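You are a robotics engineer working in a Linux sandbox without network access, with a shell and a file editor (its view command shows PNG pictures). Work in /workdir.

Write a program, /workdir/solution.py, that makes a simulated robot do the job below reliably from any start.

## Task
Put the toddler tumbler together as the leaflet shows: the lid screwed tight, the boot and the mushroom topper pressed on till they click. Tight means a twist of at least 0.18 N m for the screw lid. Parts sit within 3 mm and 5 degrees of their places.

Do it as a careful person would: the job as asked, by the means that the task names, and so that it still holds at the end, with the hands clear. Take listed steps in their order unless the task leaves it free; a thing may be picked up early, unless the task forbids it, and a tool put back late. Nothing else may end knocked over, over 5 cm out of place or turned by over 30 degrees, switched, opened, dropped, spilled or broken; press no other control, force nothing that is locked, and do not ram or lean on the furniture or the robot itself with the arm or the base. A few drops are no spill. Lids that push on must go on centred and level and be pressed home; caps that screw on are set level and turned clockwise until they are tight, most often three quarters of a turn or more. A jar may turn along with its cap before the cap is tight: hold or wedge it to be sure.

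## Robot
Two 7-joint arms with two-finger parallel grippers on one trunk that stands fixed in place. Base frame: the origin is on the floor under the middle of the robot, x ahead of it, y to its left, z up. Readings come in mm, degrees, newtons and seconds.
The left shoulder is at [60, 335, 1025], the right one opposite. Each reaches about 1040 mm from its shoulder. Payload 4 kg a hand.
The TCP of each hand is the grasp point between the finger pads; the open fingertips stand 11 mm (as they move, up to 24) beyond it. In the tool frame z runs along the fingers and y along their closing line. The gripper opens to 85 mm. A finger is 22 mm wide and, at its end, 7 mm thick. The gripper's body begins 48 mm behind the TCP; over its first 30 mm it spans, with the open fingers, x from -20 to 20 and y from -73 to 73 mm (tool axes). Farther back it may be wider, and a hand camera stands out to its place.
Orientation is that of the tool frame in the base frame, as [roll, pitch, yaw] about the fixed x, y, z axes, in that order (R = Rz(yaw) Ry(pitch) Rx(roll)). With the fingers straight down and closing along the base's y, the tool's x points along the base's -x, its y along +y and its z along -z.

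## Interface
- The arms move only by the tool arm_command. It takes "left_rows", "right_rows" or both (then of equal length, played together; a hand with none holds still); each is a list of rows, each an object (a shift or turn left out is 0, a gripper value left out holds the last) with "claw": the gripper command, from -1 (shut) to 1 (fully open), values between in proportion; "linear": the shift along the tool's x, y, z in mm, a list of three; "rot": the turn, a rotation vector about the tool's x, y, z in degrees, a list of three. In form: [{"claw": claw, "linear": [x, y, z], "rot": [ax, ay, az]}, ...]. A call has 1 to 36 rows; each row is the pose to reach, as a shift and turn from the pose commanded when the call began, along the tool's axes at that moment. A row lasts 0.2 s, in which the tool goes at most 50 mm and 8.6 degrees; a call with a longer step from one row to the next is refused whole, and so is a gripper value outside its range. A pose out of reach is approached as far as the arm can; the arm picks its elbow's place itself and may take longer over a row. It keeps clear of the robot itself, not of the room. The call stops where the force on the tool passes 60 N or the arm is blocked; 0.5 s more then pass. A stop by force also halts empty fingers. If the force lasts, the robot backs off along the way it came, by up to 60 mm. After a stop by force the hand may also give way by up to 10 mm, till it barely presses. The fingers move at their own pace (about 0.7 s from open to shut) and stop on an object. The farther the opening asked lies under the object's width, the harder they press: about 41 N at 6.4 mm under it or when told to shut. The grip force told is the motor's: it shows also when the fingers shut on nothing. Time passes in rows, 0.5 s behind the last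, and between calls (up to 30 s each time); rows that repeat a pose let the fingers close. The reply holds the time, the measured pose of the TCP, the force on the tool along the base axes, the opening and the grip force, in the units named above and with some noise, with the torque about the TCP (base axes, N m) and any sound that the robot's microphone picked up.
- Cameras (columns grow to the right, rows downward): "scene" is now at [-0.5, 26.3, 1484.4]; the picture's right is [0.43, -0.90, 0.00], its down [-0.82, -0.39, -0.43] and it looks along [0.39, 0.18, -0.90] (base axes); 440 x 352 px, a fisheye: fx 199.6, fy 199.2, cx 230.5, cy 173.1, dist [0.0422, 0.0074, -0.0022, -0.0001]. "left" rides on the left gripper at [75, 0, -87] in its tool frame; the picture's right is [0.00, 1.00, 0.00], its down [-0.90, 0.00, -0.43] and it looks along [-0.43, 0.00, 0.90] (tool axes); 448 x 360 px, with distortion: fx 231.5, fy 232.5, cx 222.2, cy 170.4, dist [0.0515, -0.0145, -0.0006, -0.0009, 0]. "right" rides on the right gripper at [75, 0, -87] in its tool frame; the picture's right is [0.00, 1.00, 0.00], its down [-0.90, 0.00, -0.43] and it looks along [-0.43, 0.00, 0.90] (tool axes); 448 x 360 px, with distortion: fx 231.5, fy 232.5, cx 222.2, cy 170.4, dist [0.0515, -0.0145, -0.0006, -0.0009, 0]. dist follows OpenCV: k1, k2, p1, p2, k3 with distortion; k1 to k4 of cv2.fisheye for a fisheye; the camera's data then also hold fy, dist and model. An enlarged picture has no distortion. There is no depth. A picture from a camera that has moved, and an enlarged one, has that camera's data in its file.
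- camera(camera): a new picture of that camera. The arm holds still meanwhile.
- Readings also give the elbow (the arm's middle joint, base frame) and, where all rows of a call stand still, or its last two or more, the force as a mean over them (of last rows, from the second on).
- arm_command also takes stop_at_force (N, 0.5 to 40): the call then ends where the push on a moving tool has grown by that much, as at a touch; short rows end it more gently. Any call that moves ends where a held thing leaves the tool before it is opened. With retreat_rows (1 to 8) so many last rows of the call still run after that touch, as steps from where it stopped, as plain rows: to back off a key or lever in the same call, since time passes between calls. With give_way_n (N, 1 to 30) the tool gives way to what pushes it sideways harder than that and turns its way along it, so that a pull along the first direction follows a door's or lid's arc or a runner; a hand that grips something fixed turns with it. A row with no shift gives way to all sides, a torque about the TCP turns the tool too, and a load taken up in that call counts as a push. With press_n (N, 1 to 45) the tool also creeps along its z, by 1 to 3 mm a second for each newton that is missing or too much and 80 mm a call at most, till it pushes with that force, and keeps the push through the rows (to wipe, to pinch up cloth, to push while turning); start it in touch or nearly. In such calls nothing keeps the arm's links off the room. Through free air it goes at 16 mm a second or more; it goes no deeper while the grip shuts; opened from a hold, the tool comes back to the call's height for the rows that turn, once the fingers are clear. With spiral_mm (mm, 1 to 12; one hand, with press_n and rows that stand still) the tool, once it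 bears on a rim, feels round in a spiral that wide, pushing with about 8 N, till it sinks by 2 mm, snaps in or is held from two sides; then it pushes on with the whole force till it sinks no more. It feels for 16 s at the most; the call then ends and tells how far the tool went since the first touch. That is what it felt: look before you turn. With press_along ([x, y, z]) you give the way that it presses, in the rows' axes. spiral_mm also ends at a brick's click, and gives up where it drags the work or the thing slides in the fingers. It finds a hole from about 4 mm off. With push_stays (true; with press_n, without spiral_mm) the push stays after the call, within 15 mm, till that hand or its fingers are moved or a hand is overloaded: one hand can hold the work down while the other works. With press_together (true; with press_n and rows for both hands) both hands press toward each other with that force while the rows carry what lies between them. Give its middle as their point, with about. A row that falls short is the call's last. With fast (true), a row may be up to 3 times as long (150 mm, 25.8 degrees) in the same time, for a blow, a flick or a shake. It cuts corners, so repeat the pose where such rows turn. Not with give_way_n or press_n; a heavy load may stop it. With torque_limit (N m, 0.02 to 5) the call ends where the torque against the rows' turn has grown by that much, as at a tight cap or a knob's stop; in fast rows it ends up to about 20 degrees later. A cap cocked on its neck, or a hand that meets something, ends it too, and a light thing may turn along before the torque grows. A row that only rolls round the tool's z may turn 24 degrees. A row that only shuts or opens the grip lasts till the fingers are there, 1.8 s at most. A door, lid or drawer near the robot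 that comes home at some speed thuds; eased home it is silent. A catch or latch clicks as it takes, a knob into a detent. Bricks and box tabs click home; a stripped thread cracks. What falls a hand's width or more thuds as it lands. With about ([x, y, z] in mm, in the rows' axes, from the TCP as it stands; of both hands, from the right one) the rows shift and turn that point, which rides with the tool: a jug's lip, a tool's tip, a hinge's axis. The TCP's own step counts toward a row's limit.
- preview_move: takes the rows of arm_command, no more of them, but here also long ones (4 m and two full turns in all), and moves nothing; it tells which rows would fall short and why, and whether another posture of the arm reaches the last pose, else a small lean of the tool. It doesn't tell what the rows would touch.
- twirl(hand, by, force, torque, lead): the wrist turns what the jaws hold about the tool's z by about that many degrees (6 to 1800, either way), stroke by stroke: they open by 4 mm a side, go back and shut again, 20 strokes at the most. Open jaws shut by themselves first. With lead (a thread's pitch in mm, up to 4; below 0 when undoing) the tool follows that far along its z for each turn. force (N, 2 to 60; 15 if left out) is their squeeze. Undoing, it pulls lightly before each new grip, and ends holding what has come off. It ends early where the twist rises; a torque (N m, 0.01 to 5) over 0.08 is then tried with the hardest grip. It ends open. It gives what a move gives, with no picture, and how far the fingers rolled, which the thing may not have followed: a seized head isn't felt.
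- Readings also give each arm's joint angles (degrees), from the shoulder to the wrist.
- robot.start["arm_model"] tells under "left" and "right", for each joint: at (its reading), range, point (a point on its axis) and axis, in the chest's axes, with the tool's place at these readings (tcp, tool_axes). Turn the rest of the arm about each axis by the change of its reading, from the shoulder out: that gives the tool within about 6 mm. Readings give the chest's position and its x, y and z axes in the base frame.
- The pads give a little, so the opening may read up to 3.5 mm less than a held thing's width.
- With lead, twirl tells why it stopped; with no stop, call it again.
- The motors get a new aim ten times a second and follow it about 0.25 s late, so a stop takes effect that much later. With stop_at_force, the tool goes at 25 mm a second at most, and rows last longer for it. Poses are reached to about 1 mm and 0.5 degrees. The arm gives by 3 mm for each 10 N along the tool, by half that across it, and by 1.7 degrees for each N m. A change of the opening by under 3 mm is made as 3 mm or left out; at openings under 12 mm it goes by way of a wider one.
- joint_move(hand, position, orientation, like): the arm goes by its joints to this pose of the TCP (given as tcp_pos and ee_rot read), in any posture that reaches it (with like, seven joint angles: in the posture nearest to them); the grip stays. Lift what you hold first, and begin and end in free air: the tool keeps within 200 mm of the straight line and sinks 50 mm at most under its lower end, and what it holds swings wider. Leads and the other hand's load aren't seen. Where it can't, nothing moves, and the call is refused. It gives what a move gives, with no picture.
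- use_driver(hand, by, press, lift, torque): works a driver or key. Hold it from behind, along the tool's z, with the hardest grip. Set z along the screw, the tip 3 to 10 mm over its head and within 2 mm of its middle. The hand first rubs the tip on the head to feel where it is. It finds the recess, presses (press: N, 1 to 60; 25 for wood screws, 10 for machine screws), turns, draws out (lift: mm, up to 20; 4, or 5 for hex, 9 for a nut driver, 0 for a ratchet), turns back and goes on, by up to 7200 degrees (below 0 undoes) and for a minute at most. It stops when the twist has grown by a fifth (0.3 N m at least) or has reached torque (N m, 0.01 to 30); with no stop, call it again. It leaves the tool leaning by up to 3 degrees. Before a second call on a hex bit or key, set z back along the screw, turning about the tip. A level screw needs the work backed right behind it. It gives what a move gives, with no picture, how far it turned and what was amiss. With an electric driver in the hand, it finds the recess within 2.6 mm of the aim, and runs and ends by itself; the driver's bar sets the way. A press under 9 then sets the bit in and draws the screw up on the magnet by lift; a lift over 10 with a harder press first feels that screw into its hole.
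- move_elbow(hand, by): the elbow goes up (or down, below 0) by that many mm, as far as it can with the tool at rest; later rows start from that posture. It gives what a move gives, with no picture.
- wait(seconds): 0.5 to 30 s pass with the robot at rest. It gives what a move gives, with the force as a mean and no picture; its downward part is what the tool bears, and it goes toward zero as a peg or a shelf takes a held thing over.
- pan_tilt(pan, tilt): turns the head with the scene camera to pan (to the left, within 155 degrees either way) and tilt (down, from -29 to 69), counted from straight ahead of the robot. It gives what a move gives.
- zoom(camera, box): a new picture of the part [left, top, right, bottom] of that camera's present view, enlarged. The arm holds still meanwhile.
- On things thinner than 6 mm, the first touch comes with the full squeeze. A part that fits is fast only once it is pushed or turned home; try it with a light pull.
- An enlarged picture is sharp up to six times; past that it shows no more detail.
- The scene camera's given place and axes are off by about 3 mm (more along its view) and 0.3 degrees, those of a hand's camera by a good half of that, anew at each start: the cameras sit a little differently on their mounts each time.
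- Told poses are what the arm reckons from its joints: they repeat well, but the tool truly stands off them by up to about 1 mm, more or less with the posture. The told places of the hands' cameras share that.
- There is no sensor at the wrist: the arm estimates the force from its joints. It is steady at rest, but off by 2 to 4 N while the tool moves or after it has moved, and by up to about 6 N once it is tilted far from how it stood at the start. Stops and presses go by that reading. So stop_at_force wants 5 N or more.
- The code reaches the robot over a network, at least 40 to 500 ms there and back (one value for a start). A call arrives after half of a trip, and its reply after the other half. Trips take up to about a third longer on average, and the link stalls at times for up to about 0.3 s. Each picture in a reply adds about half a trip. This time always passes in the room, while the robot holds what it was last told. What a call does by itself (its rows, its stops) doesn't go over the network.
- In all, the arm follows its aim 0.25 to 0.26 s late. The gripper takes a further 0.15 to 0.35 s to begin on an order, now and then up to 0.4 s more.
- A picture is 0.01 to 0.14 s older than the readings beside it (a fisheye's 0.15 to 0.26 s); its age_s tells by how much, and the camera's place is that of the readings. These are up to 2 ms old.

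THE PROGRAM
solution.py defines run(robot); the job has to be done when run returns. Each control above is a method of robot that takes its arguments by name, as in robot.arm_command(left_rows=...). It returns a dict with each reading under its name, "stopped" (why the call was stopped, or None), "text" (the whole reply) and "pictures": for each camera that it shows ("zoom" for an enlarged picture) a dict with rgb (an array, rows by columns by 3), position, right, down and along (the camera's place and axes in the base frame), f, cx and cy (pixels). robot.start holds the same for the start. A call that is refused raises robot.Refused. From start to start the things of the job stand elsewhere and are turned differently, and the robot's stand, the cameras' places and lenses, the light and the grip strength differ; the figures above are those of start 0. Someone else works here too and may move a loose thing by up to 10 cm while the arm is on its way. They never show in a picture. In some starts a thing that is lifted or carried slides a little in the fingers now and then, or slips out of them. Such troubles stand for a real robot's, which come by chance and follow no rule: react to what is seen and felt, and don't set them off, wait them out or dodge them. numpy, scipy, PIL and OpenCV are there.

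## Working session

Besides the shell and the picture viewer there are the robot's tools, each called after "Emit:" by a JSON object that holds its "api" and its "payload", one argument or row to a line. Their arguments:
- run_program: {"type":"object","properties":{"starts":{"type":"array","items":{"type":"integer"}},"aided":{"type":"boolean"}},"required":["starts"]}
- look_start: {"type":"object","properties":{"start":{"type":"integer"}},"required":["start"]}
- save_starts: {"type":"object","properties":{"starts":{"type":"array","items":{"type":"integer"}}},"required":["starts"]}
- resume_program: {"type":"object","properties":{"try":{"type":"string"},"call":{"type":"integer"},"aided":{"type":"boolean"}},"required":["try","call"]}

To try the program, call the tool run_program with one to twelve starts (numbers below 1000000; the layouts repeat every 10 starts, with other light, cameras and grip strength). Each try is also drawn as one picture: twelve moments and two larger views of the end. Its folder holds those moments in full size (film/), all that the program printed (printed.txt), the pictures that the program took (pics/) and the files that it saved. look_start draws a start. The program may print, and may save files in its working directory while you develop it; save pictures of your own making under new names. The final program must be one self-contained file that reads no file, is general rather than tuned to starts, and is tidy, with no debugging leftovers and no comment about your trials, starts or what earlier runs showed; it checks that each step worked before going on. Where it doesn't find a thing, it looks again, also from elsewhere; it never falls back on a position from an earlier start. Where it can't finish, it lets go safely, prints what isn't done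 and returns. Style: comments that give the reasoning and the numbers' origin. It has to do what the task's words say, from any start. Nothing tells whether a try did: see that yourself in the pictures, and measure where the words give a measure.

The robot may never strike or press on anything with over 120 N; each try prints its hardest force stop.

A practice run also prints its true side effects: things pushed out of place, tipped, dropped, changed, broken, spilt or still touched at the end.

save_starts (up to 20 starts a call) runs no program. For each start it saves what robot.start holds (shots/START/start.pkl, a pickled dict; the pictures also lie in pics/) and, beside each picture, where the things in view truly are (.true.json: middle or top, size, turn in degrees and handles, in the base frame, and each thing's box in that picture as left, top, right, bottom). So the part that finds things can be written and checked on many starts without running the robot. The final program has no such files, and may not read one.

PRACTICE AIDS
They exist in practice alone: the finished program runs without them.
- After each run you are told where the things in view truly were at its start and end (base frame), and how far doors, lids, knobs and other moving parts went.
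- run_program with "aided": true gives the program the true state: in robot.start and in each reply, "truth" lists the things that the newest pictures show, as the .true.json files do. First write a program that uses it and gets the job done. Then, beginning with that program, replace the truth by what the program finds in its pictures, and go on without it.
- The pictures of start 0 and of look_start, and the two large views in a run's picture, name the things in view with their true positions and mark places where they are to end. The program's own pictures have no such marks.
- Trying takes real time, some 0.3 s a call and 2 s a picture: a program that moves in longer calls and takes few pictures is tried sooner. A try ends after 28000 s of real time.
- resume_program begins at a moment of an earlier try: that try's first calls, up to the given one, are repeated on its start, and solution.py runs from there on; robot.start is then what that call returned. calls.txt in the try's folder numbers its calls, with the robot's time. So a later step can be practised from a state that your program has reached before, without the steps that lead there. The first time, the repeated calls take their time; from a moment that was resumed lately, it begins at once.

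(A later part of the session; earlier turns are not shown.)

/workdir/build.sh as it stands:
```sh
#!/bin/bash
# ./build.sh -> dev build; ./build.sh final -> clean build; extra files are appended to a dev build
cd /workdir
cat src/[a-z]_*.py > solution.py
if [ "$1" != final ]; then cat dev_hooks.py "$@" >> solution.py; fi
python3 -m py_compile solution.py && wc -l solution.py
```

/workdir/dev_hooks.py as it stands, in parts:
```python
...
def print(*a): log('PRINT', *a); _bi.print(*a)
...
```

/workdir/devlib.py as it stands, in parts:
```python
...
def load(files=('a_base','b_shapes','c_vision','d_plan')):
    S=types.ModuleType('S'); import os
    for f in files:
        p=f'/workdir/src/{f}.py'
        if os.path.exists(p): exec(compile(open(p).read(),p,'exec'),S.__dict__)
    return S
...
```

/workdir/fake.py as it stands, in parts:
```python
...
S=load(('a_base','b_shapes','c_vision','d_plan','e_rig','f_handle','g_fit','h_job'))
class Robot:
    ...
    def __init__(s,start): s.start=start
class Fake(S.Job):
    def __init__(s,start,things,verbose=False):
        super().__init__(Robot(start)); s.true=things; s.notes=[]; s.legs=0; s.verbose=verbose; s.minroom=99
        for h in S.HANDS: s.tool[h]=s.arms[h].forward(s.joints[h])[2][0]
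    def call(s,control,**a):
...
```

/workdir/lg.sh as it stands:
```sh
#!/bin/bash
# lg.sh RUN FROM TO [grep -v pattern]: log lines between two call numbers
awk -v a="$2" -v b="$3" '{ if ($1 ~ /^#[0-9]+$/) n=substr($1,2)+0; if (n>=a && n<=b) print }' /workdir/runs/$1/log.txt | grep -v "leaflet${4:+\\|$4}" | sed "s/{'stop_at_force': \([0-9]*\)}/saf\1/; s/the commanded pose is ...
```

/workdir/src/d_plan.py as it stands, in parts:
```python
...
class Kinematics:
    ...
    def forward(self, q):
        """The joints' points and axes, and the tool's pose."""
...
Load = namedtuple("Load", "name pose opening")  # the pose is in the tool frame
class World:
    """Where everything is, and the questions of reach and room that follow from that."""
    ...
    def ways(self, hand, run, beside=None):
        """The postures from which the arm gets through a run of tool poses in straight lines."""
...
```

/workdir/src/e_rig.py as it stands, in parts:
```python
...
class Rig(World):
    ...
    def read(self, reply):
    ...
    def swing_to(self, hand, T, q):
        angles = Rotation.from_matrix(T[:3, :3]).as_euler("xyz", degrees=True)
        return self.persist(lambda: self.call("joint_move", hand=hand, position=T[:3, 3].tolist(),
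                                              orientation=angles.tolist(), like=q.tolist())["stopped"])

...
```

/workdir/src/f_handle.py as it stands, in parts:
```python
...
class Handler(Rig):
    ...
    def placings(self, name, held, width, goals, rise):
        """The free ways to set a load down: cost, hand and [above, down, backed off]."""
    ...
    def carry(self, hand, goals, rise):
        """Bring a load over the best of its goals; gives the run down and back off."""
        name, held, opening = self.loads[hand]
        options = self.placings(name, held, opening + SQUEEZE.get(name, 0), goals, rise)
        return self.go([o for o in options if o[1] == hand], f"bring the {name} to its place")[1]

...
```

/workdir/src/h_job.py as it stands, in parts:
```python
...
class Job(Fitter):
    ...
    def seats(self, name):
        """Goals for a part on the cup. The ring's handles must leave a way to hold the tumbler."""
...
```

```bash
cd /workdir && for r in 024_start9 024_start0; do echo $r; grep -n "TWIST\|>confirm\|lid mid\|PRINT\|heard" runs/$r/log.txt | cut -c1-200 | sed 's/^[0-9]*: *//' | awk '/TWIST/{printf "%s ",$2; next}{print}' | head -32 | cut -c1-330; done
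```

```text
024_start9
PRINT Setback: the tumbler had to be laid down afresh.
PRINT Setback: the tumbler slipped out of the fingers.
>confirm tumbler t=155.4 #87
#101 181.6 arm_c l x5 {'press_n': 21} p[625.5, 3.3, 902.3] F[-4.5, 2.0, 19.6] T-0.04/0.13 op38.1/3.0  heard: snap
>confirm ring t=226.0 #130
v16 lid mid [ 580.02 -160.09  756.8 ] tilt 0.0 moved [0. 0. 0.] rot [ 0. -0. -0.] seen [[0, 0]] TRUE [580.0, -160.0, 757.0] tilt 0 yaw -13.0
v17 lid mid [ 580.67 -159.77  755.95] tilt 0.2 moved [ 0.65  0.32 -0.85] rot [-0.08  0.14 -0.02] seen [[422.15, 0.91]] TRUE [580.0, -160.0, 757.0] tilt 0 yaw -13.0
v18 lid mid [623.92   3.37 938.78] tilt 0.9 moved [-0.04 -0.11  0.46] rot [-0.44  0.72  0.18] seen [[338.25, 0.86], [259.33, 0.89]] TRUE [624.0, 3.0, 939.0] tilt 0 yaw -3.0
v19 lid mid [624.89   2.93 908.18] tilt 3.2 moved [0.36 0.04 0.47] rot [-0.08  3.39  0.05] seen [[334.79, 0.84], [278.02, 0.83]] TRUE [625.0, 3.0, 909.0] tilt 2 yaw -1.0
v20 lid mid [625.35   3.01 908.8 ] tilt 0.1 moved [-0.28 -0.32  0.39] rot [0.17 0.06 0.08] seen [[332.01, 0.78], [282.83, 0.83]] TRUE [625.0, 3.0, 909.0] tilt 1 yaw -1.0
>confirm lid t=270.5 #162
v21 lid mid [625.08   3.26 885.67] tilt 0.3 moved [0.24 0.96 0.37] rot [ 0.19 -0.12  0.  ] seen [[391.26, 0.95], [449.31, 0.89]] TRUE [625.0, 3.0, 887.0] tilt 0 yaw -1.0
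v23 lid mid [624.85   2.39 885.75] tilt 0.3 moved [-0.85  0.98  0.08] rot [0. 0. 0.] seen [[481.01, 0.93]] TRUE [625.0, 3.0, 887.0] tilt 0 yaw -1.0
0.01 0.06 -0.01 -0.03 -0.05 -0.02 -0.09 0.03 0.01 -0.2 -0.03 -0.06 -0.02 0.02 -0.38 -0.17 >confirm lid t=414.9 #253
v24 lid mid [622.29   3.87 880.13] tilt 0.2 moved [-2.56  1.48 -1.97] rot [-0.22  0.4   0.  ] seen [[258.05, 0.88], [481.56, 0.95]] TRUE [622.0, 4.0, 881.0] tilt 0 yaw -5.0
v26 lid mid [621.99   3.75 880.12] tilt 0.2 moved [ 1.5   0.44 -0.01] rot [ 0.  0. -0.] seen [[482.78, 0.93]] TRUE [622.0, 4.0, 881.0] tilt 0 yaw -5.0
-0.0 -0.02 0.01 -0.01 0.02 0.01 0.03 0.01 -0.1 0.0 PRINT Setback: the lid didn't screw down.
v27 lid mid [620.13   5.63 887.71] tilt 0.7 moved [0. 0. 0.] rot [0. 0. 0.] seen [[0, 0]] TRUE [622.0, 4.0, 887.0] tilt 0 yaw 176.0
v28 lid mid [621.05   4.55 886.51] tilt 0.7 moved [ 0.92 -1.08 -1.2 ] rot [ 0.25 -0.09 -0.01] seen [[430.65, 0.94]] TRUE [622.0, 4.0, 887.0] tilt 0 yaw 176.0
v29 lid mid [623.67  -1.03 937.62] tilt 0.8 moved [-0.81 -0.52  1.61] rot [ 0.75  0.34 -0.14] seen [[336.67, 0.92], [146.24, 0.82]] TRUE [624.0, -1.0, 938.0] tilt 1 yaw -174.0
v30 lid mid [621.27   5.1  909.17] tilt 0.9 moved [-0.04  0.15 -0.17] rot [-0.18 -0.51  0.04] seen [[336.43, 0.95], [206.55, 0.82]] TRUE [622.0, 4.0, 910.0] tilt 1 yaw -174.0
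>confirm lid t=600.7 #357
v31 lid mid [622.59   4.96 886.59] tilt 0.6 moved [ 1.41  0.48 -0.1 ] rot [ 0.6   0.28 -0.  ] seen [[454.95, 0.87], [348.79, 0.86]] TRUE [623.0, 4.0, 887.0] tilt 0 yaw -173.0
v33 lid mid [622.78   4.04 886.51] tilt 0.6 moved [-2.98  0.68 -0.08] rot [-0.  0.  0.] seen [[481.78, 0.94]] TRUE [623.0, 4.0, 887.0] tilt 0 yaw -174.0
-0.01 -0.07 0.03 0.1 0.02 0.09 0.01 -0.01 -0.5 -0.58 -0.42 -0.47 -0.46 -0.7 -0.52 -0.49 >confirm lid t=751.8 #449
v34 lid mid [620.54   5.98 880.19] tilt 0.2 moved [-2.23  1.95 -1.91] rot [-0.78 -0.07  0.  ] seen [[256.54, 0.87], [483.21, 0.95]] TRUE [620.0, 6.0, 881.0] tilt 0 yaw 173.0
v36 lid mid [620.11   6.08 880.15] tilt 0.2 moved [-0.96 -0.32 -0.05] rot [ 0.  0. -0.] seen [[481.03, 0.93]] TRUE [620.0, 6.0, 881.0] tilt 0 yaw 173.0
0.02 0.0 0.08 0.04 0.07 0.01 0.01 0.03 -0.01 0.0 PRINT Setback: the lid didn't screw down.
v37 lid mid [620.29   4.83 887.65] tilt 0.6 moved [0. 0. 0.] rot [0. 0. 0.] seen [[0, 0]] TRUE [620.0, 6.0, 887.0] tilt 0 yaw -5.0
v38 lid mid [620.1    6.08 886.54] tilt 0.3 moved [-0.19  1.25 -1.11] rot [ 0.25 -0.08 -0.02] seen [[431.27, 0.94]] TRUE [620.0, 6.0, 887.0] tilt 0 yaw -5.0
v39 lid mid [619.39   2.24 938.54] tilt 0.9 moved [-0.16  0.01  1.07] rot [-0.85 -0.09  0.38] seen [[339.06, 0.85], [264.92, 0.84]] TRUE [620.0, 3.0, 939.0] tilt 1 yaw -16.0
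v40 lid mid [620.02   6.89 907.86] tilt 1.2 moved [-0.46  0.17  0.91] rot [ 0.23 -0.91 -0.14] seen [[343.19, 0.95], [283.0, 0.79], [327.5, 0.85]] TRUE [620.0, 6.0, 910.0] tilt 1 yaw -16.0
024_start0
PRINT Setback: the boot was moved at the last moment.
>confirm tumbler t=167.2 #102
#119 199.9 arm_c l x5 {'press_n': 21} p[597.2, 45.2, 902.8] F[-0.4, 3.4, 20.3] T0.05/-0.1 op37.5/3.4  heard: snap
>confirm ring t=251.9 #149
v19 lid mid [657.64 124.02 756.8 ] tilt 0.0 moved [0. 0. 0.] rot [ 0.  0. -0.] seen [[0, 0]] TRUE [658.0, 125.0, 757.0] tilt 0 yaw -112.0
v20 lid mid [657.75 124.33 756.82] tilt 0.1 moved [0.11 0.31 0.02] rot [-0.02  0.08  0.03] seen [[431.4, 0.92]] TRUE [658.0, 125.0, 757.0] tilt 0 yaw -112.0
v21 lid mid [595.32  45.28 938.53] tilt 0.6 moved [ 0.19 -0.58 -0.1 ] rot [ 0.55  0.35 -0.01] seen [[345.29, 0.86], [197.16, 0.84]] TRUE [596.0, 46.0, 939.0] tilt 0 yaw -122.0
v22 lid mid [596.18  43.9  908.82] tilt 0.5 moved [0.13 0.01 0.29] rot [-0.22  0.33  0.1 ] seen [[345.88, 0.92], [193.11, 0.82]] TRUE [596.0, 44.0, 909.0] tilt 0 yaw -122.0
>confirm lid t=305.3 #181
v23 lid mid [597.07  42.49 886.78] tilt 0.3 moved [ 0.59 -1.45 -0.19] rot [-0.19  0.05  0.  ] seen [[454.12, 0.92], [392.29, 0.94]] TRUE [597.0, 43.0, 887.0] tilt 0 yaw -122.0
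v25 lid mid [597.15  43.22 886.61] tilt 0.3 moved [-1.14  2.12 -0.17] rot [ 0.  0. -0.] seen [[481.56, 0.93]] TRUE [598.0, 43.0, 887.0] tilt 0 yaw -122.0
-0.03 -0.02 -0.09 0.06 0.02 -0.01 -0.01 0.14 -0.36 -0.57 0.01 -0.31 -0.01 -0.29 -0.01 -0.01 >confirm lid t=448.0 #278
v26 lid mid [594.96  44.11 880.7 ] tilt 0.1 moved [-2.19  0.89 -1.4 ] rot [ 0.36 -0.04 -0.  ] seen [[251.78, 0.9], [483.42, 0.86]] TRUE [595.0, 44.0, 881.0] tilt 0 yaw -126.0
v28 lid mid [595.16  44.2  880.59] tilt 0.1 moved [ 1.27  1.45 -0.1 ] rot [0. 0. 0.] seen [[483.46, 0.92]] TRUE [596.0, 44.0, 881.0] tilt 0 yaw -126.0
0.01 -0.03 -0.04 -0.04 0.03 0.0 0.0 -0.02 -0.02 -0.01 PRINT Setback: the lid didn't screw down.
v29 lid mid [594.28  44.55 887.76] tilt 0.4 moved [0. 0. 0.] rot [-0.  0. -0.] seen [[0, 0]] TRUE [595.0, 44.0, 887.0] tilt 0 yaw 55.0
v30 lid mid [594.73  43.98 886.97] tilt 0.3 moved [ 0.45 -0.57 -0.8 ] rot [ 0.   -0.14 -0.03] seen [[431.26, 0.94]] TRUE [595.0, 44.0, 887.0] tilt 0 yaw 55.0
v31 lid mid [596.56  45.41 937.73] tilt 1.1 moved [-0.5  -0.52  0.97] rot [0.43 0.75 0.06] seen [[343.95, 0.88], [263.08, 0.86]] TRUE [597.0, 45.0, 938.0] tilt 1 yaw 46.0
v32 lid mid [594.29  43.43 908.53] tilt 0.5 moved [-0.45  0.06 -0.04] rot [ 0.15 -0.28 -0.06] seen [[346.79, 0.88], [279.0, 0.9]] TRUE [594.0, 44.0, 909.0] tilt 1 yaw 46.0
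>confirm lid t=630.1 #382
v33 lid mid [595.09  43.36 886.59] tilt 0.3 moved [ 0.06 -0.83 -0.68] rot [-0.28 -0.14 -0.  ] seen [[457.13, 0.95], [391.32, 0.98]] TRUE [595.0, 44.0, 887.0] tilt 0 yaw 45.0
v35 lid mid [595.54  44.39 886.59] tilt 0.3 moved [-0.63  1.31  0.  ] rot [0. 0. 0.] seen [[481.11, 0.93]] TRUE [596.0, 44.0, 887.0] tilt 0 yaw 46.0
-0.02 0.01 0.01 -0.02 0.02 0.0 0.03 0.01 -0.32 -0.1 -0.1 -0.3 -0.46 -0.03 -0.27 -0.3 >confirm lid t=780.5 #480
v36 lid mid [593.17  45.45 880.43] tilt 0.2 moved [-2.37  1.07 -1.67] rot [ 0.42 -0.01 -0.  ] seen [[251.81, 0.89], [481.52, 0.93]] TRUE [593.0, 46.0, 881.0] tilt 0 yaw 34.0
v38 lid mid [592.34  45.06 880.42] tilt 0.2 moved [ 0.93 -0.38 -0.01] rot [ 0.  0. -0.] seen [[482.34, 0.93]] TRUE [593.0, 46.0, 881.0] tilt 0 yaw 34.0
-0.0 0.01 0.0 0.02 0.06 0.16 -0.11 -0.0 -0.02 -0.07 PRINT Setback: the lid didn't screw down.
v39 lid mid [590.6   44.95 887.31] tilt 0.3 moved [0. 0. 0.] rot [ 0. -0. -0.] seen [[0, 0]] TRUE [593.0, 46.0, 887.0] tilt 0 yaw -146.0
v40 lid mid [591.68  45.14 886.85] tilt 0.1 moved [ 1.08  0.2  -0.45] rot [ 0.01 -0.34  0.08] seen [[340.03, 0.96]] TRUE [593.0, 46.0, 887.0] tilt 0 yaw -146.0
v41 lid mid [595.27  45.16 938.05] tilt 0.2 moved [-0.67 -0.33  1.31] rot [ 0.25 -0.22  0.07] seen [[203.66, 0.85], [355.17, 0.9]] TRUE [596.0, 46.0, 938.0] tilt 0 yaw -136.0
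v42 lid mid [591.97  44.71 909.43] tilt 0.5 moved [ 0.09 -0.21  0.21] rot [-0.   -0.08  0.25] seen [[211.05, 0.9], [363.89, 0.98]] TRUE [593.0, 45.0, 910.0] tilt 1 yaw -136.0
>confirm lid t=959.2 #581
v43 lid mid [592.09  44.65 886.78] tilt 0.1 moved [-0.69 -0.1   0.35] rot [-0.01  0.21 -0.  ] seen [[463.24, 1.0], [363.23, 0.9]] TRUE [593.0, 45.0, 887.0] tilt 0 yaw -136.0
```

```bash
cd /workdir && tail -28 runs/024_start6/log.txt | grep -v "^  File\|^    \^\|~~" | cut -c1-260 | head -20
```

```text
    r = f(self, *a, **k); return r
    self.set_on(hand)
    self.line_up(hand)
    self.measure(hand, 0.5 if round_ else 1.2)
    if after: after(self, r, *a)
    def _pic(tag): return lambda self, r, *a: _S['fits'] and _draw(tag)
    at = apply(bodies[0].place(views[0]), np.zeros(3)); o = bodies[0].errors(views[0], at) - bodies[1].errors(views[0], at)
    lever = apply(inv(frame), point) - self.pivot
TypeError: unsupported operand type(s) for -: 'float' and 'NoneType'

END boot [601.0, 43.0, 754.0] 0 | tumbler [600.0, 42.0, 842.0] 1 | ring [647.0, 340.0, 757.0] 67 | lid [838.0, 174.0, 757.0] 0 | straw [626.0, -154.0, 840.0] 0 | topper [680.0, 222.0, 753.0] 0
real 85 cpu 11 sim 92.5 calls 51
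```

```bash
cd /workdir && W=230 ./lg.sh 024_start9 410 432; W=260 ./lg.sh 024_start6 38 52 | grep -v "File\|Trace" | head -22
```

```text
#410 700.4 arm_c r x5 p[622.5,4.3,889.7] F[0.4,1.0,0.2] T-0.07/0.65 op68.0/0.1 
#411 702.2 arm_c r claw51 p[622.1,4.1,889.9] F[-0.1,1.4,0.4] T-0.04/0.71 op56.8/23.2 
#412 704.5 arm_c r x9 {'torque_limit': 0.5} p[622.9,4.3,889.2] F[1.5,0.5,-1.0] T-0.02/0.65 op56.8/23.5 
#413 705.5 arm_c r claw68 p[622.8,4.3,889.2] F[0.9,0.6,-1.0] T-0.01/0.64 op68.0/0.1 
TWIST -0.01 (90,51.5,0.5)
#414 707.6 arm_c r x5 p[622.7,3.9,889.3] F[0.0,1.3,-1.0] T0.04/0.67 op68.0/0.1 
#415 708.8 arm_c r claw51 p[622.6,4.0,889.5] F[-0.3,-0.9,-0.5] T0.17/0.6 op56.8/25.3 
#416 709.8 arm_c r x9 {'torque_limit': 0.5} p[622.1,4.2,889.6] F[2.1,1.6,0.8] T-0.57/1.23 op56.8/27.1 STOP3 the torque grew by the amount asked; one
#417 711.0 arm_c r claw68 p[622.1,4.2,889.6] F[1.5,1.6,0.0] T-0.04/0.76 op68.0/0.0 
TWIST -0.5 (90,51.5,0.5)
#418 711.8 arm_c r x1 p[622.3,4.1,889.7] F[-0.4,1.5,-0.1] T-0.08/0.76 op68.0/0.0 
#419 713.8 arm_c r claw51 p[622.3,4.0,889.8] F[-1.2,0.9,0.1] T0.0/0.73 op56.8/23.4 
#420 714.7 arm_c r x9 {'torque_limit': 0.5} p[622.7,3.9,890.0] F[0.7,0.4,0.0] T-0.65/1.27 op56.8/23.6 STOP2 the torque grew by the amount asked; one
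#421 715.8 arm_c r claw68 p[622.1,3.9,890.1] F[0.6,0.4,-0.1] T-0.03/0.73 op68.0/0.1 
TWIST -0.58 (90,51.5,0.5)
#422 716.6 arm_c r x1 p[623.2,3.9,889.9] F[-0.3,0.2,0.1] T0.07/0.7 op68.0/0.1 
#423 718.5 arm_c r claw51 p[622.6,4.0,890.0] F[-0.7,0.5,0.3] T0.07/0.71 op56.8/23.4 
#424 719.4 arm_c r x9 {'torque_limit': 0.5} p[622.9,3.6,890.2] F[0.0,1.4,1.3] T-0.24/1.11 op56.8/23.3 STOP2 the torque grew by the amount asked; one
#425 720.6 arm_c r claw68 p[621.9,3.5,890.3] F[0.4,1.2,-0.7] T0.04/0.56 op68.0/0.1 
TWIST -0.42 (90,51.5,0.5)
#426 721.5 arm_c r x1 p[622.7,4.5,889.4] F[0.4,0.3,0.3] T0.13/0.53 op68.0/0.1 
#427 723.4 arm_c r claw51 p[622.7,3.9,890.1] F[-0.5,-1.2,1.8] T-0.12/0.67 op56.8/23.4 
#428 724.3 arm_c r x9 {'torque_limit': 0.5} p[622.4,4.4,889.7] F[-0.7,1.0,1.5] T-0.52/0.97 op56.8/23.2 STOP2 the torque grew by the amount asked; one
#429 725.5 arm_c r claw68 p[623.4,4.4,889.7] F[0.7,0.6,0.7] T0.05/0.61 op68.0/0.2 
TWIST -0.47 (90,51.5,0.5)
#430 726.2 arm_c r x1 p[622.1,4.0,890.6] F[-0.1,0.5,0.0] T-0.03/0.64 op68.0/0.0 
#431 727.1 arm_c r x1 saf10 p[622.6,3.8,890.0] F[-0.2,0.6,-0.7] T-0.07/0.65 op68.0/0.1 
#432 729.0 arm_c r claw51 p[622.1,4.2,889.7] F[-0.7,1.3,-0.4] T-0.03/0.71 op56.8/23.2 
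#39 71.4 joint l dev2 p[688.4,69.4,1081.5] F[0.3,0.6,0.4] T0.06/0.27 op85.1/0.1 
#40 74.4 joint l dev0 p[671.5,71.8,1189.4] F[-1.7,4.7,-1.7] T-0.28/0.24 op85.1/0.1 
#41 78.5 joint l dev0 p[641.9,115.6,922.4] F[0.8,0.8,2.4] T-0.1/0.12 op85.1/0.1 
doubts [0.35 0.27] 3
v4 tumbler mid [600.31 42.77 846.95] tilt 0.4 moved [-0.69 -0.11 0.39] rot [ 0.01 -0.07 -0.34] seen [[168.62,0.42],[192.69,0.96],[186.26,0.78]] TRUE [600.0,43.0,849.0] tilt 0 yaw -136.0
v4 boot mid [600.86 43.02 753.75] tilt 0.0 moved [0.4 0.13 0. ] rot [ 0. -0. 0.] seen [[15.58,0.33],[145.08,0.94],[144.05,0.92]] TRUE [600.0,43.0,754.0] tilt 0 yaw 97.0
>lower right t=78.5 #42
!! slid tumbler [-6.68 -0.01 -0.28] tilt 1 at [600.0,42.0,814.0]
#43 83.5 arm_c r x19 saf7 p[598.8,38.7,829.9] F[-2.6,-1.1,0.7] T-0.14/-0.08 op57.8/36.1 STOP18 the force on the tool changed by as much as was asked; the commanded pose now 
#44 85.1 arm_c r x4 p[598.5,38.3,858.5] F[-3.1,0.3,-2.9] T-0.42/-0.08 op57.8/35.6 
>measure right 1.2 t=85.1 #44
>watch t=85.1 #46
#47 89.3 joint l dev1 p[549.6,122.3,958.2] F[1.1,-1.9,-0.8] T-0.24/-0.4 op85.1/0.1 
#48 92.5 joint l dev1 p[536.3,96.6,922.2] F[0.1,1.4,-1.3] T-0.02/-0.22 op85.1/0.0 
>find_load right t=92.5 #49
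v5 tumbler mid [599.34 42.66 840.88] tilt 1.2 moved [-0.25 0.23 -0.03] rot [-0.11 -0.03 -0.16] seen [[407.68,0.9],[382.33,0.71]] TRUE [600.0,42.0,842.0] tilt 1 yaw -139.0
<insert cpu 6.8
<step cpu 8.7
r = f(self,*a,**k); return r
raise Setback(f"the {name} has shifted in the fingers")
<run_path>.Setback: the tumbler has shifted in the fingers
```

```bash
cd /workdir && ls runs/024_start9 | grep -v "^v[0-9]\|^state" ; grep "#416 " runs/024_start9/log.txt | cut -c100-400; sed -n 416,417p runs/024_start9/calls.txt | cut -c1-600; grep -h "torque_limit" runs/021_*/log.txt | grep stopped | cut -c1-330 | head -5; grep -rh "torque grew" runs/0[01]*/printed.txt | cut -c1-400 | head -3
```

```text
calls.txt
film
film.png
log.txt
pics
printed.txt
solution.py
 op56.8/27.1 stopped in row 3 (right hand): the torque grew by the amount asked; the commanded pose is now the measured one
416 709.8 s arm_command
417 711.0 s arm_command
turn0 t 163.3 right [592.8, -51.0, 896.7] [-180.0, 0.1, -175.7] F [-0.3, -1.4, -0.5] T [0.04, -0.21, 0.03] op 56.7 47.8 J [47.4, 51.5, 44.8, 64.5, 145.5, -76.4, -2.2] stop stopped in row 3 (right hand): the torque grew by the amount asked; th
 t 163.3 left [593.0, -51.1, 806.6] [179.0, -77.9, -27.4] F [-4.5, 2.6, -2.2] T [-0.4, -0.68, -0.15] op 57.7 48.1 J [38.9, 67.9, -3.2, 118.2, -12.1, -84.4, 1.4] stop stopped in row 3 (right hand): the torque grew by the amount asked; th
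```

```bash
cd /workdir && W=200 ./lg.sh 024_start0 225 277 "claw51\|saf10\|x1 p\|x5 p" 
```

```text
#225 379.6 arm_c r x9 {'torque_limit': 0.5} p[597.0,43.4,891.3] F[-0.1,1.1,0.4] T0.06/-0.13 op56.7/26.8 
#226 380.7 arm_c r claw68 p[596.9,43.4,891.3] F[-1.2,0.5,0.0] T0.07/-0.07 op67.9/0.0 
TWIST 0.02 (90,51.5,0.5)
#227 382.9 arm_c r x5 p[596.9,42.7,890.3] F[-0.7,-0.9,0.0] T0.15/-0.06 op67.9/0.0 
#229 386.6 arm_c r x9 {'torque_limit': 0.5} p[597.0,43.6,890.0] F[-0.8,0.8,0.0] T0.18/-0.07 op56.7/26.8 
#230 387.6 arm_c r claw68 p[597.0,43.6,890.0] F[-1.4,-0.2,-0.2] T0.17/-0.1 op67.9/0.2 
TWIST -0.01 (90,51.5,0.5)
#231 389.7 arm_c r x5 p[597.1,42.6,889.8] F[-1.0,-0.3,0.2] T0.08/-0.07 op67.9/0.1 
#233 393.6 arm_c r x9 {'torque_limit': 0.5} p[597.6,43.1,889.5] F[1.4,0.8,0.2] T0.03/-0.22 op56.7/26.8 
#234 394.8 arm_c r claw68 p[597.3,42.9,889.5] F[0.5,0.6,0.1] T0.03/-0.23 op67.9/0.0 
TWIST -0.01 (90,51.5,0.5)
#235 396.9 arm_c r x5 p[596.5,42.8,889.4] F[-0.1,0.0,-1.1] T0.2/-0.22 op67.9/0.1 
#236 397.7 arm_c r x1 saf10 p[597.8,43.3,890.3] F[-0.2,-0.4,-1.4] T0.12/-0.23 op67.9/0.0 
#237 398.5 arm_c r x1 saf10 p[596.8,42.7,889.8] F[-0.4,-0.6,-1.2] T0.14/-0.26 op67.9/0.1 
#239 402.0 arm_c r x9 {'torque_limit': 0.5} p[597.1,43.0,890.1] F[1.2,0.6,0.2] T0.18/-0.48 op56.7/26.8 
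#240 403.4 arm_c r claw68 p[597.1,43.0,890.2] F[0.8,0.4,0.3] T0.05/-0.33 op67.9/0.1 
TWIST 0.14 (90,51.5,0.5)
#241 405.6 arm_c r x5 p[597.3,43.3,889.3] F[-0.7,0.0,-1.6] T0.06/-0.34 op67.9/0.0 
#243 408.0 arm_c r x9 {'torque_limit': 0.5} p[597.4,42.9,889.3] F[0.2,0.3,-0.6] T-0.32/0.29 op56.7/22.1 STOP3 the torque grew by the amount asked; one
#244 409.0 arm_c r claw68 p[596.2,44.0,889.3] F[-0.2,0.2,-0.6] T0.15/0.03 op67.9/0.1 
TWIST -0.36 (90,51.5,0.5)
#245 409.9 arm_c r x1 p[597.2,42.9,890.1] F[-0.9,-0.2,-0.4] T0.09/0.03 op67.9/0.1 
#247 412.8 arm_c r x9 {'torque_limit': 0.5} p[597.9,42.0,890.1] F[0.3,-0.1,0.0] T-0.44/0.74 op56.7/22.7 STOP3 the torque grew by the amount asked; one
#248 414.0 arm_c r claw68 p[596.9,42.2,890.2] F[-0.6,-0.6,-0.6] T0.07/0.11 op67.6/0.0 
TWIST -0.57 (90,51.5,0.5)
#249 414.8 arm_c r x1 p[596.9,43.3,889.1] F[-1.0,0.6,-0.8] T0.07/0.15 op67.6/0.1 
#251 417.5 arm_c r x9 {'torque_limit': 0.5} p[597.1,43.1,889.3] F[-1.6,0.8,-0.5] T-0.02/-0.02 op56.7/23.8 STOP3 the torque grew by the amount asked; one
#252 418.7 arm_c r claw68 p[597.1,43.1,889.4] F[-1.4,1.0,-0.7] T0.0/0.01 op67.9/0.0 
TWIST 0.01 (90,51.5,0.5)
#253 419.4 arm_c r x1 p[596.9,43.2,889.5] F[-0.7,1.3,-0.3] T0.06/0.02 op67.9/0.0 
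#255 421.9 arm_c r x9 {'torque_limit': 0.5} p[596.6,42.8,889.6] F[-0.4,0.7,-0.3] T-0.44/-0.09 op56.7/25.6 STOP3 the torque grew by the amount asked; one
#256 423.1 arm_c r claw68 p[596.5,42.8,889.6] F[-1.0,0.2,-0.3] T-0.02/-0.29 op67.6/0.0 
TWIST -0.31 (90,51.5,0.5)
#257 424.0 arm_c r x1 p[597.0,43.8,890.2] F[-0.4,-0.2,-1.0] T-0.03/-0.32 op67.6/0.0 
#258 424.7 arm_c r x1 saf10 p[597.0,42.6,890.1] F[-0.8,-0.1,-0.4] T-0.04/-0.31 op67.6/0.1 
#260 427.4 arm_c r x9 {'torque_limit': 0.5} p[596.9,42.8,889.8] F[0.0,-1.0,-0.6] T0.1/-0.24 op56.7/25.0 STOP2 the torque grew by the amount asked; one
#261 428.6 arm_c r claw68 p[596.8,42.9,889.8] F[-0.3,-0.8,-0.5] T0.1/-0.26 op67.9/0.1 
TWIST -0.01 (90,51.5,0.5)
#262 429.3 arm_c r x1 p[597.0,42.9,890.0] F[0.5,0.0,0.1] T0.2/-0.26 op67.9/0.0 
#263 430.1 arm_c r x1 saf10 p[597.3,43.5,890.1] F[0.2,-0.4,-0.4] T0.13/-0.27 op67.9/0.1 
#265 432.5 arm_c r x9 {'torque_limit': 0.5} p[597.4,42.6,890.2] F[-0.3,0.1,-0.4] T-0.27/0.15 op56.7/22.8 STOP3 the torque grew by the amount asked; one
#266 433.5 arm_c r claw68 p[597.3,42.6,890.2] F[-0.4,0.1,-0.6] T0.08/-0.07 op67.9/0.1 
TWIST -0.29 (90,51.5,0.5)
#267 434.4 arm_c r x1 p[597.3,43.0,889.2] F[-0.6,-0.2,-0.4] T0.15/-0.08 op67.9/0.0 
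#269 437.2 arm_c r x9 {'torque_limit': 0.5} p[596.9,42.4,889.6] F[-0.1,0.4,-0.3] T0.0/-0.31 op56.7/25.1 STOP2 the torque grew by the amount asked; one
#270 438.6 arm_c r claw68 p[596.9,42.4,889.6] F[-0.7,-0.1,-0.2] T0.01/-0.32 op67.9/0.1 
TWIST -0.01 (90,51.5,0.5)
#271 439.4 arm_c r x1 p[597.4,43.8,889.9] F[-0.6,-0.8,-0.7] T0.02/-0.33 op67.9/0.0 
#272 440.2 arm_c r x1 saf10 p[597.1,43.0,889.6] F[-1.0,-0.9,-0.6] T0.02/-0.3 op67.9/0.1 
#274 443.1 arm_c r x9 {'torque_limit': 0.5} p[596.9,42.8,889.7] F[0.7,-1.8,0.2] T-0.03/0.01 op56.7/24.2 STOP3 the torque grew by the amount asked; one
#275 444.2 arm_c r claw68 p[596.6,43.1,889.7] F[0.3,-1.1,-0.9] T0.0/0.01 op67.9/0.1 
TWIST -0.01 (90,51.5,0.5)
#276 445.4 arm_c r x3 p[597.0,44.7,940.4] F[-0.3,-0.6,-1.0] T0.07/0.0 op67.9/0.1 
#277 446.6 arm_c l claw70 p[593.7,51.2,820.8] F[1.9,-2.9,1.6] T0.01/0.08 op70.1/0.1 
```

```bash
cd /workdir && W=250 ./lg.sh 024_start4 88 122 | cut -c1-250 | head -70
```

```text
#98 165.4 joint l dev2 p[767.4,355.7,1128.8] F[1.8,0.5,0.7] T-0.18/-0.01 op8.6/40.4 
#99 169.3 joint l dev4 p[756.3,-80.4,1034.3] F[-0.2,0.3,0.3] T-0.08/0.04 op8.6/40.0 
REFUSED joint_move {'hand': 'left','position': [558.0,-270.0,824.0],'orientation': [168.0,0.0,20.0],'like': [42.0,81.0,-76.0,16.0,72.0,83.0,-78.0]}
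PRINT Setback: joint_move was refused: it found no way there; nothing moved.
>step ring t=169.3 #99
>survey t=169.3 #99
>put_down left t=169.3 #102
>carry left 40 t=169.3 #102
PRINT Setback: no way to bring the ring to its place.
>step ring t=169.3 #102
>survey t=169.3 #102
>put_down left t=169.3 #105
>carry left 40 t=169.3 #105
PRINT Setback: no way to bring the ring to its place.
>step ring t=169.3 #105
>survey t=169.3 #105
>put_down left t=169.3 #108
>carry left 40 t=169.3 #108
PRINT Setback: no way to bring the ring to its place.
>put_down left t=169.3 #108
>carry left 40 t=169.3 #108
PRINT Setback: no way to bring the ring to its place.
>put_down left t=169.3 #108
>carry left 40 t=169.3 #108
PRINT Setback: no way to bring the ring to its place.
>put_down left t=169.3 #108
>carry left 40 t=169.3 #108
PRINT Setback: no way to bring the ring to its place.
>put_down left t=169.3 #108
>carry left 40 t=169.3 #108
PRINT Setback: no way to bring the ring to its place.
>lower left t=169.3 #108
#109 179.0 arm_c l x23 saf7 p[756.8,-80.7,988.7] F[0.8,0.6,-0.2] T-0.22/0.05 op8.6/39.8 
#110 184.2 arm_c l x23 saf7 p[756.2,-80.0,944.1] F[0.8,0.3,0.7] T-0.11/0.04 op8.3/39.9 
#111 189.5 arm_c l x23 saf7 p[755.9,-79.8,898.6] F[0.4,0.2,-0.3] T0.0/0.06 op8.3/39.8 
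#112 194.7 arm_c l x23 saf7 p[756.6,-80.9,853.4] F[0.1,1.1,-0.1] T-0.01/0.05 op8.3/39.8 
!! slid ring [ -1.22 5.2 -20.69] tilt 72 at [771.0,-133.0,835.0]
#113 199.2 arm_c l x23 saf7 p[757.6,-81.5,826.9] F[0.8,2.0,1.7] T-0.22/0.03 op7.9/39.9 STOP19 the force on the tool changed by as much as was asked; the commanded pose now l
>release left t=199.2 #113
!! moved ring [771.0,-133.0,835.0] -> [801.0,-179.0,765.0] 79
#114 200.4 arm_c l claw27 p[756.2,-80.4,826.6] F[1.4,1.2,0.2] T-0.14/0.04 op26.6/0.0 
!! moved ring [801.0,-179.0,765.0] -> [795.0,-183.0,757.0] 67
#115 202.4 arm_c l x6 p[710.9,-65.2,884.1] F[1.2,1.0,-0.4] T-0.02/0.09 op26.6/0.1 
#116 205.5 joint l dev1 p[616.7,290.2,1158.8] F[0.8,1.1,1.2] T-0.15/0.09 op26.6/0.0 
#117 208.7 joint l dev4 p[329.4,480.0,1080.2] F[-0.8,-0.4,-0.1] T-0.18/-0.09 op26.6/0.2 
PRINT Not done: ring,lid,straw,topper.
END boot [597.0,1.0,754.0] 0 | tumbler [597.0,1.0,812.0] 0 | ring [795.0,-183.0,757.0] 67 | lid [617.0,-146.0,757.0] 0 | straw [714.0,-122.0,840.0] 2 | topper [754.0,27.0,753.0] 0
real 192 cpu 23 sim 208.7 calls 117
```

View /workdir/runs/024_start4/film.png

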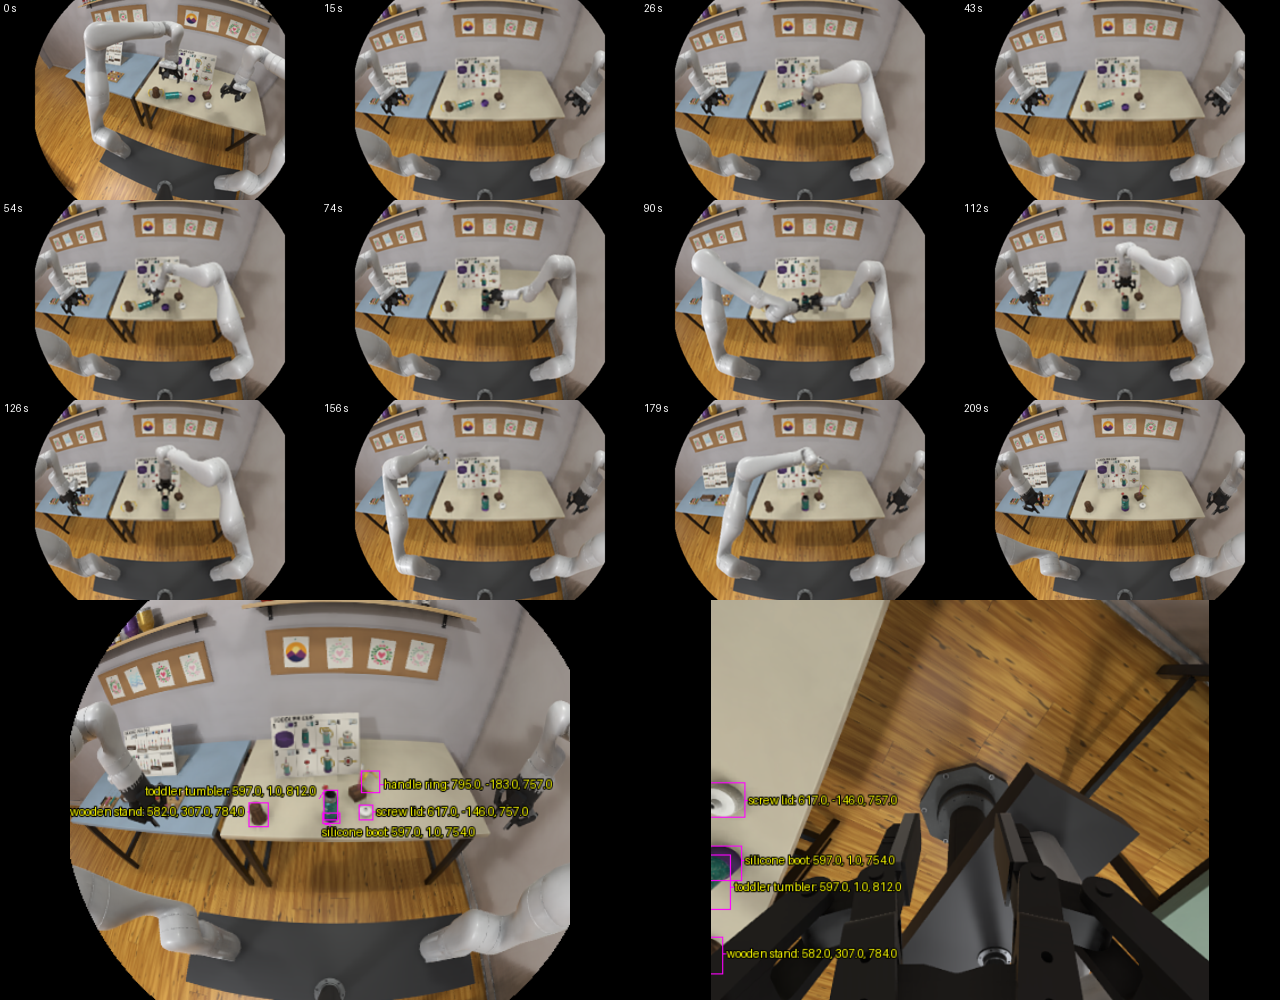

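```bash
cd /workdir && W=250 ./lg.sh 024_start4 74 98 | cut -c1-230 | head -50; grep -h REFUSED runs/02*/log.txt | cut -c1-200
```

```text
#76 136.2 arm_c l claw26 p[330.0,480.0,1079.6] F[-0.5,0.3,-0.6] T-0.15/0.0 op26.3/0.1 
#77 139.4 joint l dev1 p[628.9,371.0,857.8] F[-2.4,-1.0,-0.1] T-0.17/-0.02 op26.3/0.0 
>look_closely left ring t=139.4 #77
v9 ring mid [596.57 312.42 756.67] tilt 66.8 moved [0. 0. 0.] rot [0. 0. 0.] seen [[0,0]] TRUE [597.0,313.0,757.0] tilt 67 yaw 111.0
>take ring t=139.4 #78
#79 140.8 arm_c l claw26 p[629.1,372.3,857.9] F[-1.6,-0.7,0.0] T-0.03/-0.03 op26.3/0.1 
#80 143.2 arm_c l x9 saf9 p[619.5,367.5,818.0] F[-1.5,-0.9,-0.4] T0.03/-0.03 op26.3/0.0 
>last_look left ring t=143.2 #80
v10 ring mid [597.09 312.46 756.22] tilt 67.6 moved [ 0.52 0.07 -0.48] rot [-0.7 0.55 0.78] seen [[262.21,0.92]] TRUE [597.0,313.0,757.0] tilt 67 yaw 111.0
#82 146.0 arm_c l x9 saf9 p[612.5,365.5,784.4] F[-1.7,-0.6,-0.2] T0.03/-0.02 op26.3/0.0 
#83 147.5 arm_c l claw0 p[612.6,365.0,784.3] F[-1.0,0.8,-0.8] T0.02/-0.03 op8.6/39.4 
#84 150.2 arm_c l x10 p[612.6,365.1,894.7] F[-0.8,-0.3,-0.8] T-0.13/-0.02 op8.6/39.7 
>insert ring t=150.2 #84
>carry left 60.70021267423499 t=150.2 #84
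#85 155.9 joint l dev1 p[911.5,436.4,1053.1] F[1.9,0.5,1.5] T-0.16/-0.02 op8.6/40.2 
REFUSED joint_move {'hand': 'left','position': [929.0,170.0,1233.0],'orientation': [-96.0,13.0,-122.0],'like': [-1.0,45.0,-3.0,56.0,85.0,-29.0,25.0]}
<step cpu 4.8
PRINT Setback: joint_move was refused: it found no way there; nothing moved.
>step ring t=155.9 #85
>survey t=155.9 #85
>insert ring t=155.9 #88
>carry left 60.70021267423499 t=155.9 #88
REFUSED joint_move {'hand': 'left','position': [922.0,169.0,1120.0],'orientation': [-106.0,9.0,-121.0],'like': [-9.0,49.0,-23.0,63.0,97.0,-15.0,25.0]}
PRINT Setback: joint_move was refused: it found no way there; nothing moved.
>step ring t=155.9 #88
>survey t=155.9 #88
>insert ring t=155.9 #91
>carry left 60.70021267423499 t=155.9 #91
REFUSED joint_move {'hand': 'left','position': [914.0,196.0,1127.0],'orientation': [-106.0,13.0,-120.0],'like': [-7.0,45.0,-14.0,66.0,89.0,-19.0,31.0]}
PRINT Setback: joint_move was refused: it found no way there; nothing moved.
>step ring t=155.9 #91
>survey t=155.9 #91
>put_down left t=155.9 #94
>carry left 40 t=155.9 #94
PRINT Setback: no way to bring the ring to its place.
>step ring t=155.9 #94
>survey t=155.9 #94
>put_down left t=155.9 #97
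>carry left 40 t=155.9 #97
#98 165.4 joint l dev2 p[767.4,355.7,1128.8] F[1.8,0.5,0.7] T-0.18/-0.01 op8.6/40.4 
      REFUSED joint_move {'hand': 'left', 'position': [461.0, 3.0, 1136.0], 'orientation': [-81.0, -21.0, -173.0], 'like': [-17.0, 36.0, -29.0, 124.0, -103.0, 76.0, -129.0]}
      REFUSED joint_move {'hand': 'left', 'position': [461.0, 3.0, 1136.0], 'orientation': [-81.0, -21.0, -173.0]}
      REFUSED joint_move {'hand': 'left', 'position': [483.0, -3.0, 1136.0], 'orientation': [-76.0, -34.0, -171.0], 'like': [-16.0, 40.0, -33.0, 126.0, -113.0, 76.0, -133.0]}
      REFUSED joint_move {'hand': 'left', 'position': [513.0, -4.0, 1117.0], 'orientation': [-69.0, -54.0, -170.0], 'like': [-16.0, 45.0, -38.0, 130.0, -129.0, 75.0, -139.0]}
      REFUSED joint_move {'hand': 'left', 'position': [461.0, 3.0, 1036.0], 'orientation': [-81.0, -21.0, -173.0], 'like': [-14.0, 52.0, -25.0, 125.0, -101.0, 78.0, -112.0]}
      REFUSED joint_move {'hand': 'left', 'position': [461.0, 3.0, 1086.0], 'orientation': [-81.0, -21.0, -173.0], 'like': [-15.0, 44.0, -27.0, 125.0, -102.0, 77.0, -120.0]}
      REFUSED joint_move {'hand': 'left', 'position': [461.0, 3.0, 1186.0], 'orientation': [-81.0, -21.0, -173.0], 'like': [-19.0, 29.0, -31.0, 122.0, -103.0, 75.0, -139.0]}
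      REFUSED joint_move {'hand': 'left', 'position': [521.0, 3.0, 1136.0], 'orientation': [-81.0, -21.0, -173.0], 'like': [-16.0, 40.0, -28.0, 113.0, -100.0, 74.0, -136.0]}
      REFUSED joint_move {'hand': 'left', 'position': [611.0, 3.0, 1136.0], 'orientation': [-81.0, -21.0, -173.0], 'like': [-13.0, 47.0, -27.0, 95.0, -95.0, 72.0, -148.0]}
      REFUSED joint_move {'hand': 'left', 'position': [461.0, 3.0, 1136.0], 'orientation': [-74.0, -60.0, 176.0], 'like': [-19.0, 37.0, -32.0, 124.0, -103.0, 74.0, -169.0]}
      REFUSED joint_move {'hand': 'left', 'position': [461.0, 3.0, 1136.0], 'orientation': [-81.0, 19.0, -167.0], 'like': [-15.0, 35.0, -26.0, 124.0, -103.0, 78.0, -89.0]}
      REFUSED joint_move {'hand': 'left', 'position': [501.0, -64.0, 900.0], 'orientation': [79.0, -9.0, 15.0], 'like': [-4.0, 76.0, -25.0, 110.0, 73.0, -79.0, -69.0]}
      REFUSED joint_move {'hand': 'left', 'position': [556.0, -1.0, 1006.0], 'orientation': [78.0, 13.0, 29.0], 'like': [-14.0, 65.0, -37.0, 124.0, 54.0, -76.0, -82.0]}
      REFUSED joint_move {'hand': 'left', 'position': [556.0, -1.0, 1006.0], 'orientation': [78.0, 13.0, 29.0], 'like': [-14.0, 65.0, -37.0, 124.0, 54.0, -76.0, -82.0]}
      REFUSED joint_move {'hand': 'left', 'position': [929.0, 170.0, 1233.0], 'orientation': [-96.0, 13.0, -122.0], 'like': [-1.0, 45.0, -3.0, 56.0, 85.0, -29.0, 25.0]}
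      REFUSED joint_move {'hand': 'left', 'position': [922.0, 169.0, 1120.0], 'orientation': [-106.0, 9.0, -121.0], 'like': [-9.0, 49.0, -23.0, 63.0, 97.0, -15.0, 25.0]}
      REFUSED joint_move {'hand': 'left', 'position': [914.0, 196.0, 1127.0], 'orientation': [-106.0, 13.0, -120.0], 'like': [-7.0, 45.0, -14.0, 66.0, 89.0, -19.0, 31.0]}
      REFUSED joint_move {'hand': 'left', 'position': [558.0, -270.0, 824.0], 'orientation': [168.0, 0.0, 20.0], 'like': [42.0, 81.0, -76.0, 16.0, 72.0, 83.0, -78.0]}
```

```bash
cd /workdir && grep -n " plan " runs/024_start4/log.txt | cut -c1-220; cat > t10.py <<'EOF'
from fake import *
def restore(path):
    d, loads, unseen, start, n = pickle.load(open(path,'rb'))
    j=Fake.__new__(Fake); S.World.__init__(j,start); j.__dict__.update(d); j.robot=Robot(start); j.loads={h:S.Load(*l) for h,l in loads.items()}
    if not unseen: j.room.pop('unseen')
    j.notes=[]; j.legs=0; j.true={}
    return j
if __name__=='__main__':
    j=restore('runs/024_start4/state_84.pkl')
    print(j.joints['left'])
    old=j.route
    def route(h,g):
        r=old(h,g); print('route',j.joints[h].round(),*[q.round() for q in r or []],sep='\n   ')
        for a,b in zip([j.joints[h]]+r,r):
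            T=j.arms[h].forward(np.linspace(a,b,12))[2]; print('  z',T[:,2,2].round(2),T[-1,:3,3].round())
        return r
    j.route=route
    goals=j.seats('ring'); print([round(c,1) for c,_ in goals])
    name,held,op=j.loads['left']
    for c,h,run in j.placings('ring',held,op,goals,60.7):
        w=j.ways(h,run,'right')
        if h=='left': print(round(c,1),run[0][:3,2].round(2), w and [(w.cost[i].round(1),w.first[i].round().tolist()) for i in [np.argmin(w.cost+S.norm(w.first-j.joints[h],axis=1)/150)]])
    j.carry('left',goals,60.7)
EOF
python3 t10.py
```

```text
13:    plan right tool z [ 0.32  0.12 -0.94] in part: z [ 0.32  0.12 -0.94] x [-0.88 -0.32 -0.34] at [-3.16 -1.15 27.23] lift 45.0 open 83.0 q [ 21.  47. -21.  83.  34.  36. 142.]
46:    plan right tool z [-0.01  0.46 -0.89] in part: z [ 0.19 -0.89 -0.42] x [-0.09  0.41 -0.91] at [-1.04  4.9  82.33] lift 45.0 open 76.0 q [ 28.  57.  -0.  59. -30.  55. 106.]
108:    plan left tool z [-0.19 -0.07 -0.98] in part: z [ 0.   -0.82 -0.57] x [-1. -0. -0.] at [43.5  11.86  8.31] lift 110.0 open 26.2 q [-13.  55. -18.  57.  11.  81.  68.]
[-13.   50.6 -17.5  59.3   9.4  83.1  67. ]
[np.float64(0.1), np.float64(0.8), np.float64(0.7), np.float64(2.2), np.float64(2.5), np.float64(2.5), np.float64(2.2), np.float64(0.7), np.float64(0.0), np.float64(0.1), np.float64(0.8), np.float64(0.7), np.float64(2.2), np.float64(2.5), np.float64(2.5), np.float64(2.2), np.float64(0.7), np.float64(0.0)]
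2.5 [ 0.   -0.82 -0.58] [(np.float64(0.2), [6.0, 51.0, 0.0, 74.0, 117.0, -66.0, 27.0])]
3.2 [ 0.28 -0.77 -0.58] [(np.float64(0.0), [8.0, 41.0, 0.0, 96.0, 99.0, -47.0, 35.0])]
3.1 [ 0.53 -0.62 -0.58] [(np.float64(0.1), [-4.0, 38.0, -25.0, 111.0, 55.0, -20.0, 69.0])]
4.5 [ 0.71 -0.41 -0.58] [(np.float64(1.1), [6.0, 34.0, -27.0, 120.0, -17.0, -28.0, 117.0])]
4.8 [ 0.81 -0.14 -0.58] [(np.float64(0.7), [7.0, 42.0, -48.0, 118.0, 121.0, 57.0, -39.0])]
5.9 [ 0.8   0.14 -0.58] [(np.float64(0.0), [35.0, 39.0, -24.0, 108.0, 95.0, 59.0, -45.0])]
6.6 [ 0.71  0.41 -0.58] [(np.float64(0.2), [33.0, 51.0, -40.0, 90.0, 85.0, 87.0, -44.0])]
6.0 [ 0.52  0.63 -0.58] [(np.float64(1.3), [56.0, 53.0, 0.0, 68.0, 52.0, 84.0, -35.0])]
5.8 [ 0.28  0.77 -0.58] None
6.1 [-0.    0.82 -0.58] None
6.6 [-0.28  0.77 -0.58] None
4.8 [-0.8  -0.14 -0.58] None
4.5 [-0.71 -0.41 -0.58] None
3.1 [-0.52 -0.63 -0.58] None
2.4 [-0.28 -0.77 -0.58] [(np.float64(0.6), [3.0, 65.0, -16.0, 45.0, 141.0, -84.0, 17.0])]
route
   [-13.  51. -18.  59.   9.  83.  67.]
   [  5.  42.   4.  55. 123. -85.   4.]
   [  6.  51.   0.  74. 117. -66.  27.]
  z [-0.98 -0.99 -0.89 -0.71 -0.5  -0.3  -0.16 -0.1  -0.14 -0.26 -0.42 -0.58] [ 651.   43. 1125.]
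  z [-0.58 -0.57 -0.57 -0.56 -0.56 -0.56 -0.56 -0.56 -0.56 -0.57 -0.57 -0.58] [640.  13. 930.]
```

```bash
cd /workdir && cat > e11.py <<'EOF'
RESUME='runs/024_start4/state_84.pkl'
def GO(j):
    j.read(j.robot.start); h='left'; arm=j.arms[h]; q0=j.joints[h].copy(); T0=j.tool[h].copy()
    _bi.print(q0, T0[:3,2])
    goal=np.array([-1.0,45.0,-3.0,56.0,85.0,-29.0,25.0]); far=np.array([5,42,4,55,123,-85,4.])
    def tr(tag,q,like=True,T=None):
        T=arm.forward(q)[2][0] if T is None else T
        a=dict(hand=h,position=T[:3,3].tolist(),orientation=Rotation.from_matrix(T[:3,:3]).as_euler('xyz',degrees=True).tolist())
        if like: a['like']=list(map(float,q))
        try:
            j.call('joint_move',**a); _bi.print(tag,'ok',q.round(),'got',j.joints[h].round())
            j.swing_to(h,T0,q0)
            if np.abs(j.joints[h]-q0).max()>5: _bi.print('  back',j.joints[h].round())
        except Setback as e: _bi.print(tag,'NO',q.round(),str(e)[24:60],T[:3,2].round(2))
    tr('goal',goal); tr('nolike',goal,False)
    for f in (.25,.5,.6,.75,.9): tr(f,q0+(goal-q0)*f)
    for f in (.3,.6,1): tr(1+f,goal+(far-goal)*f)
EOF
./build.sh e11.py
```

```text
2062 solution.py
```

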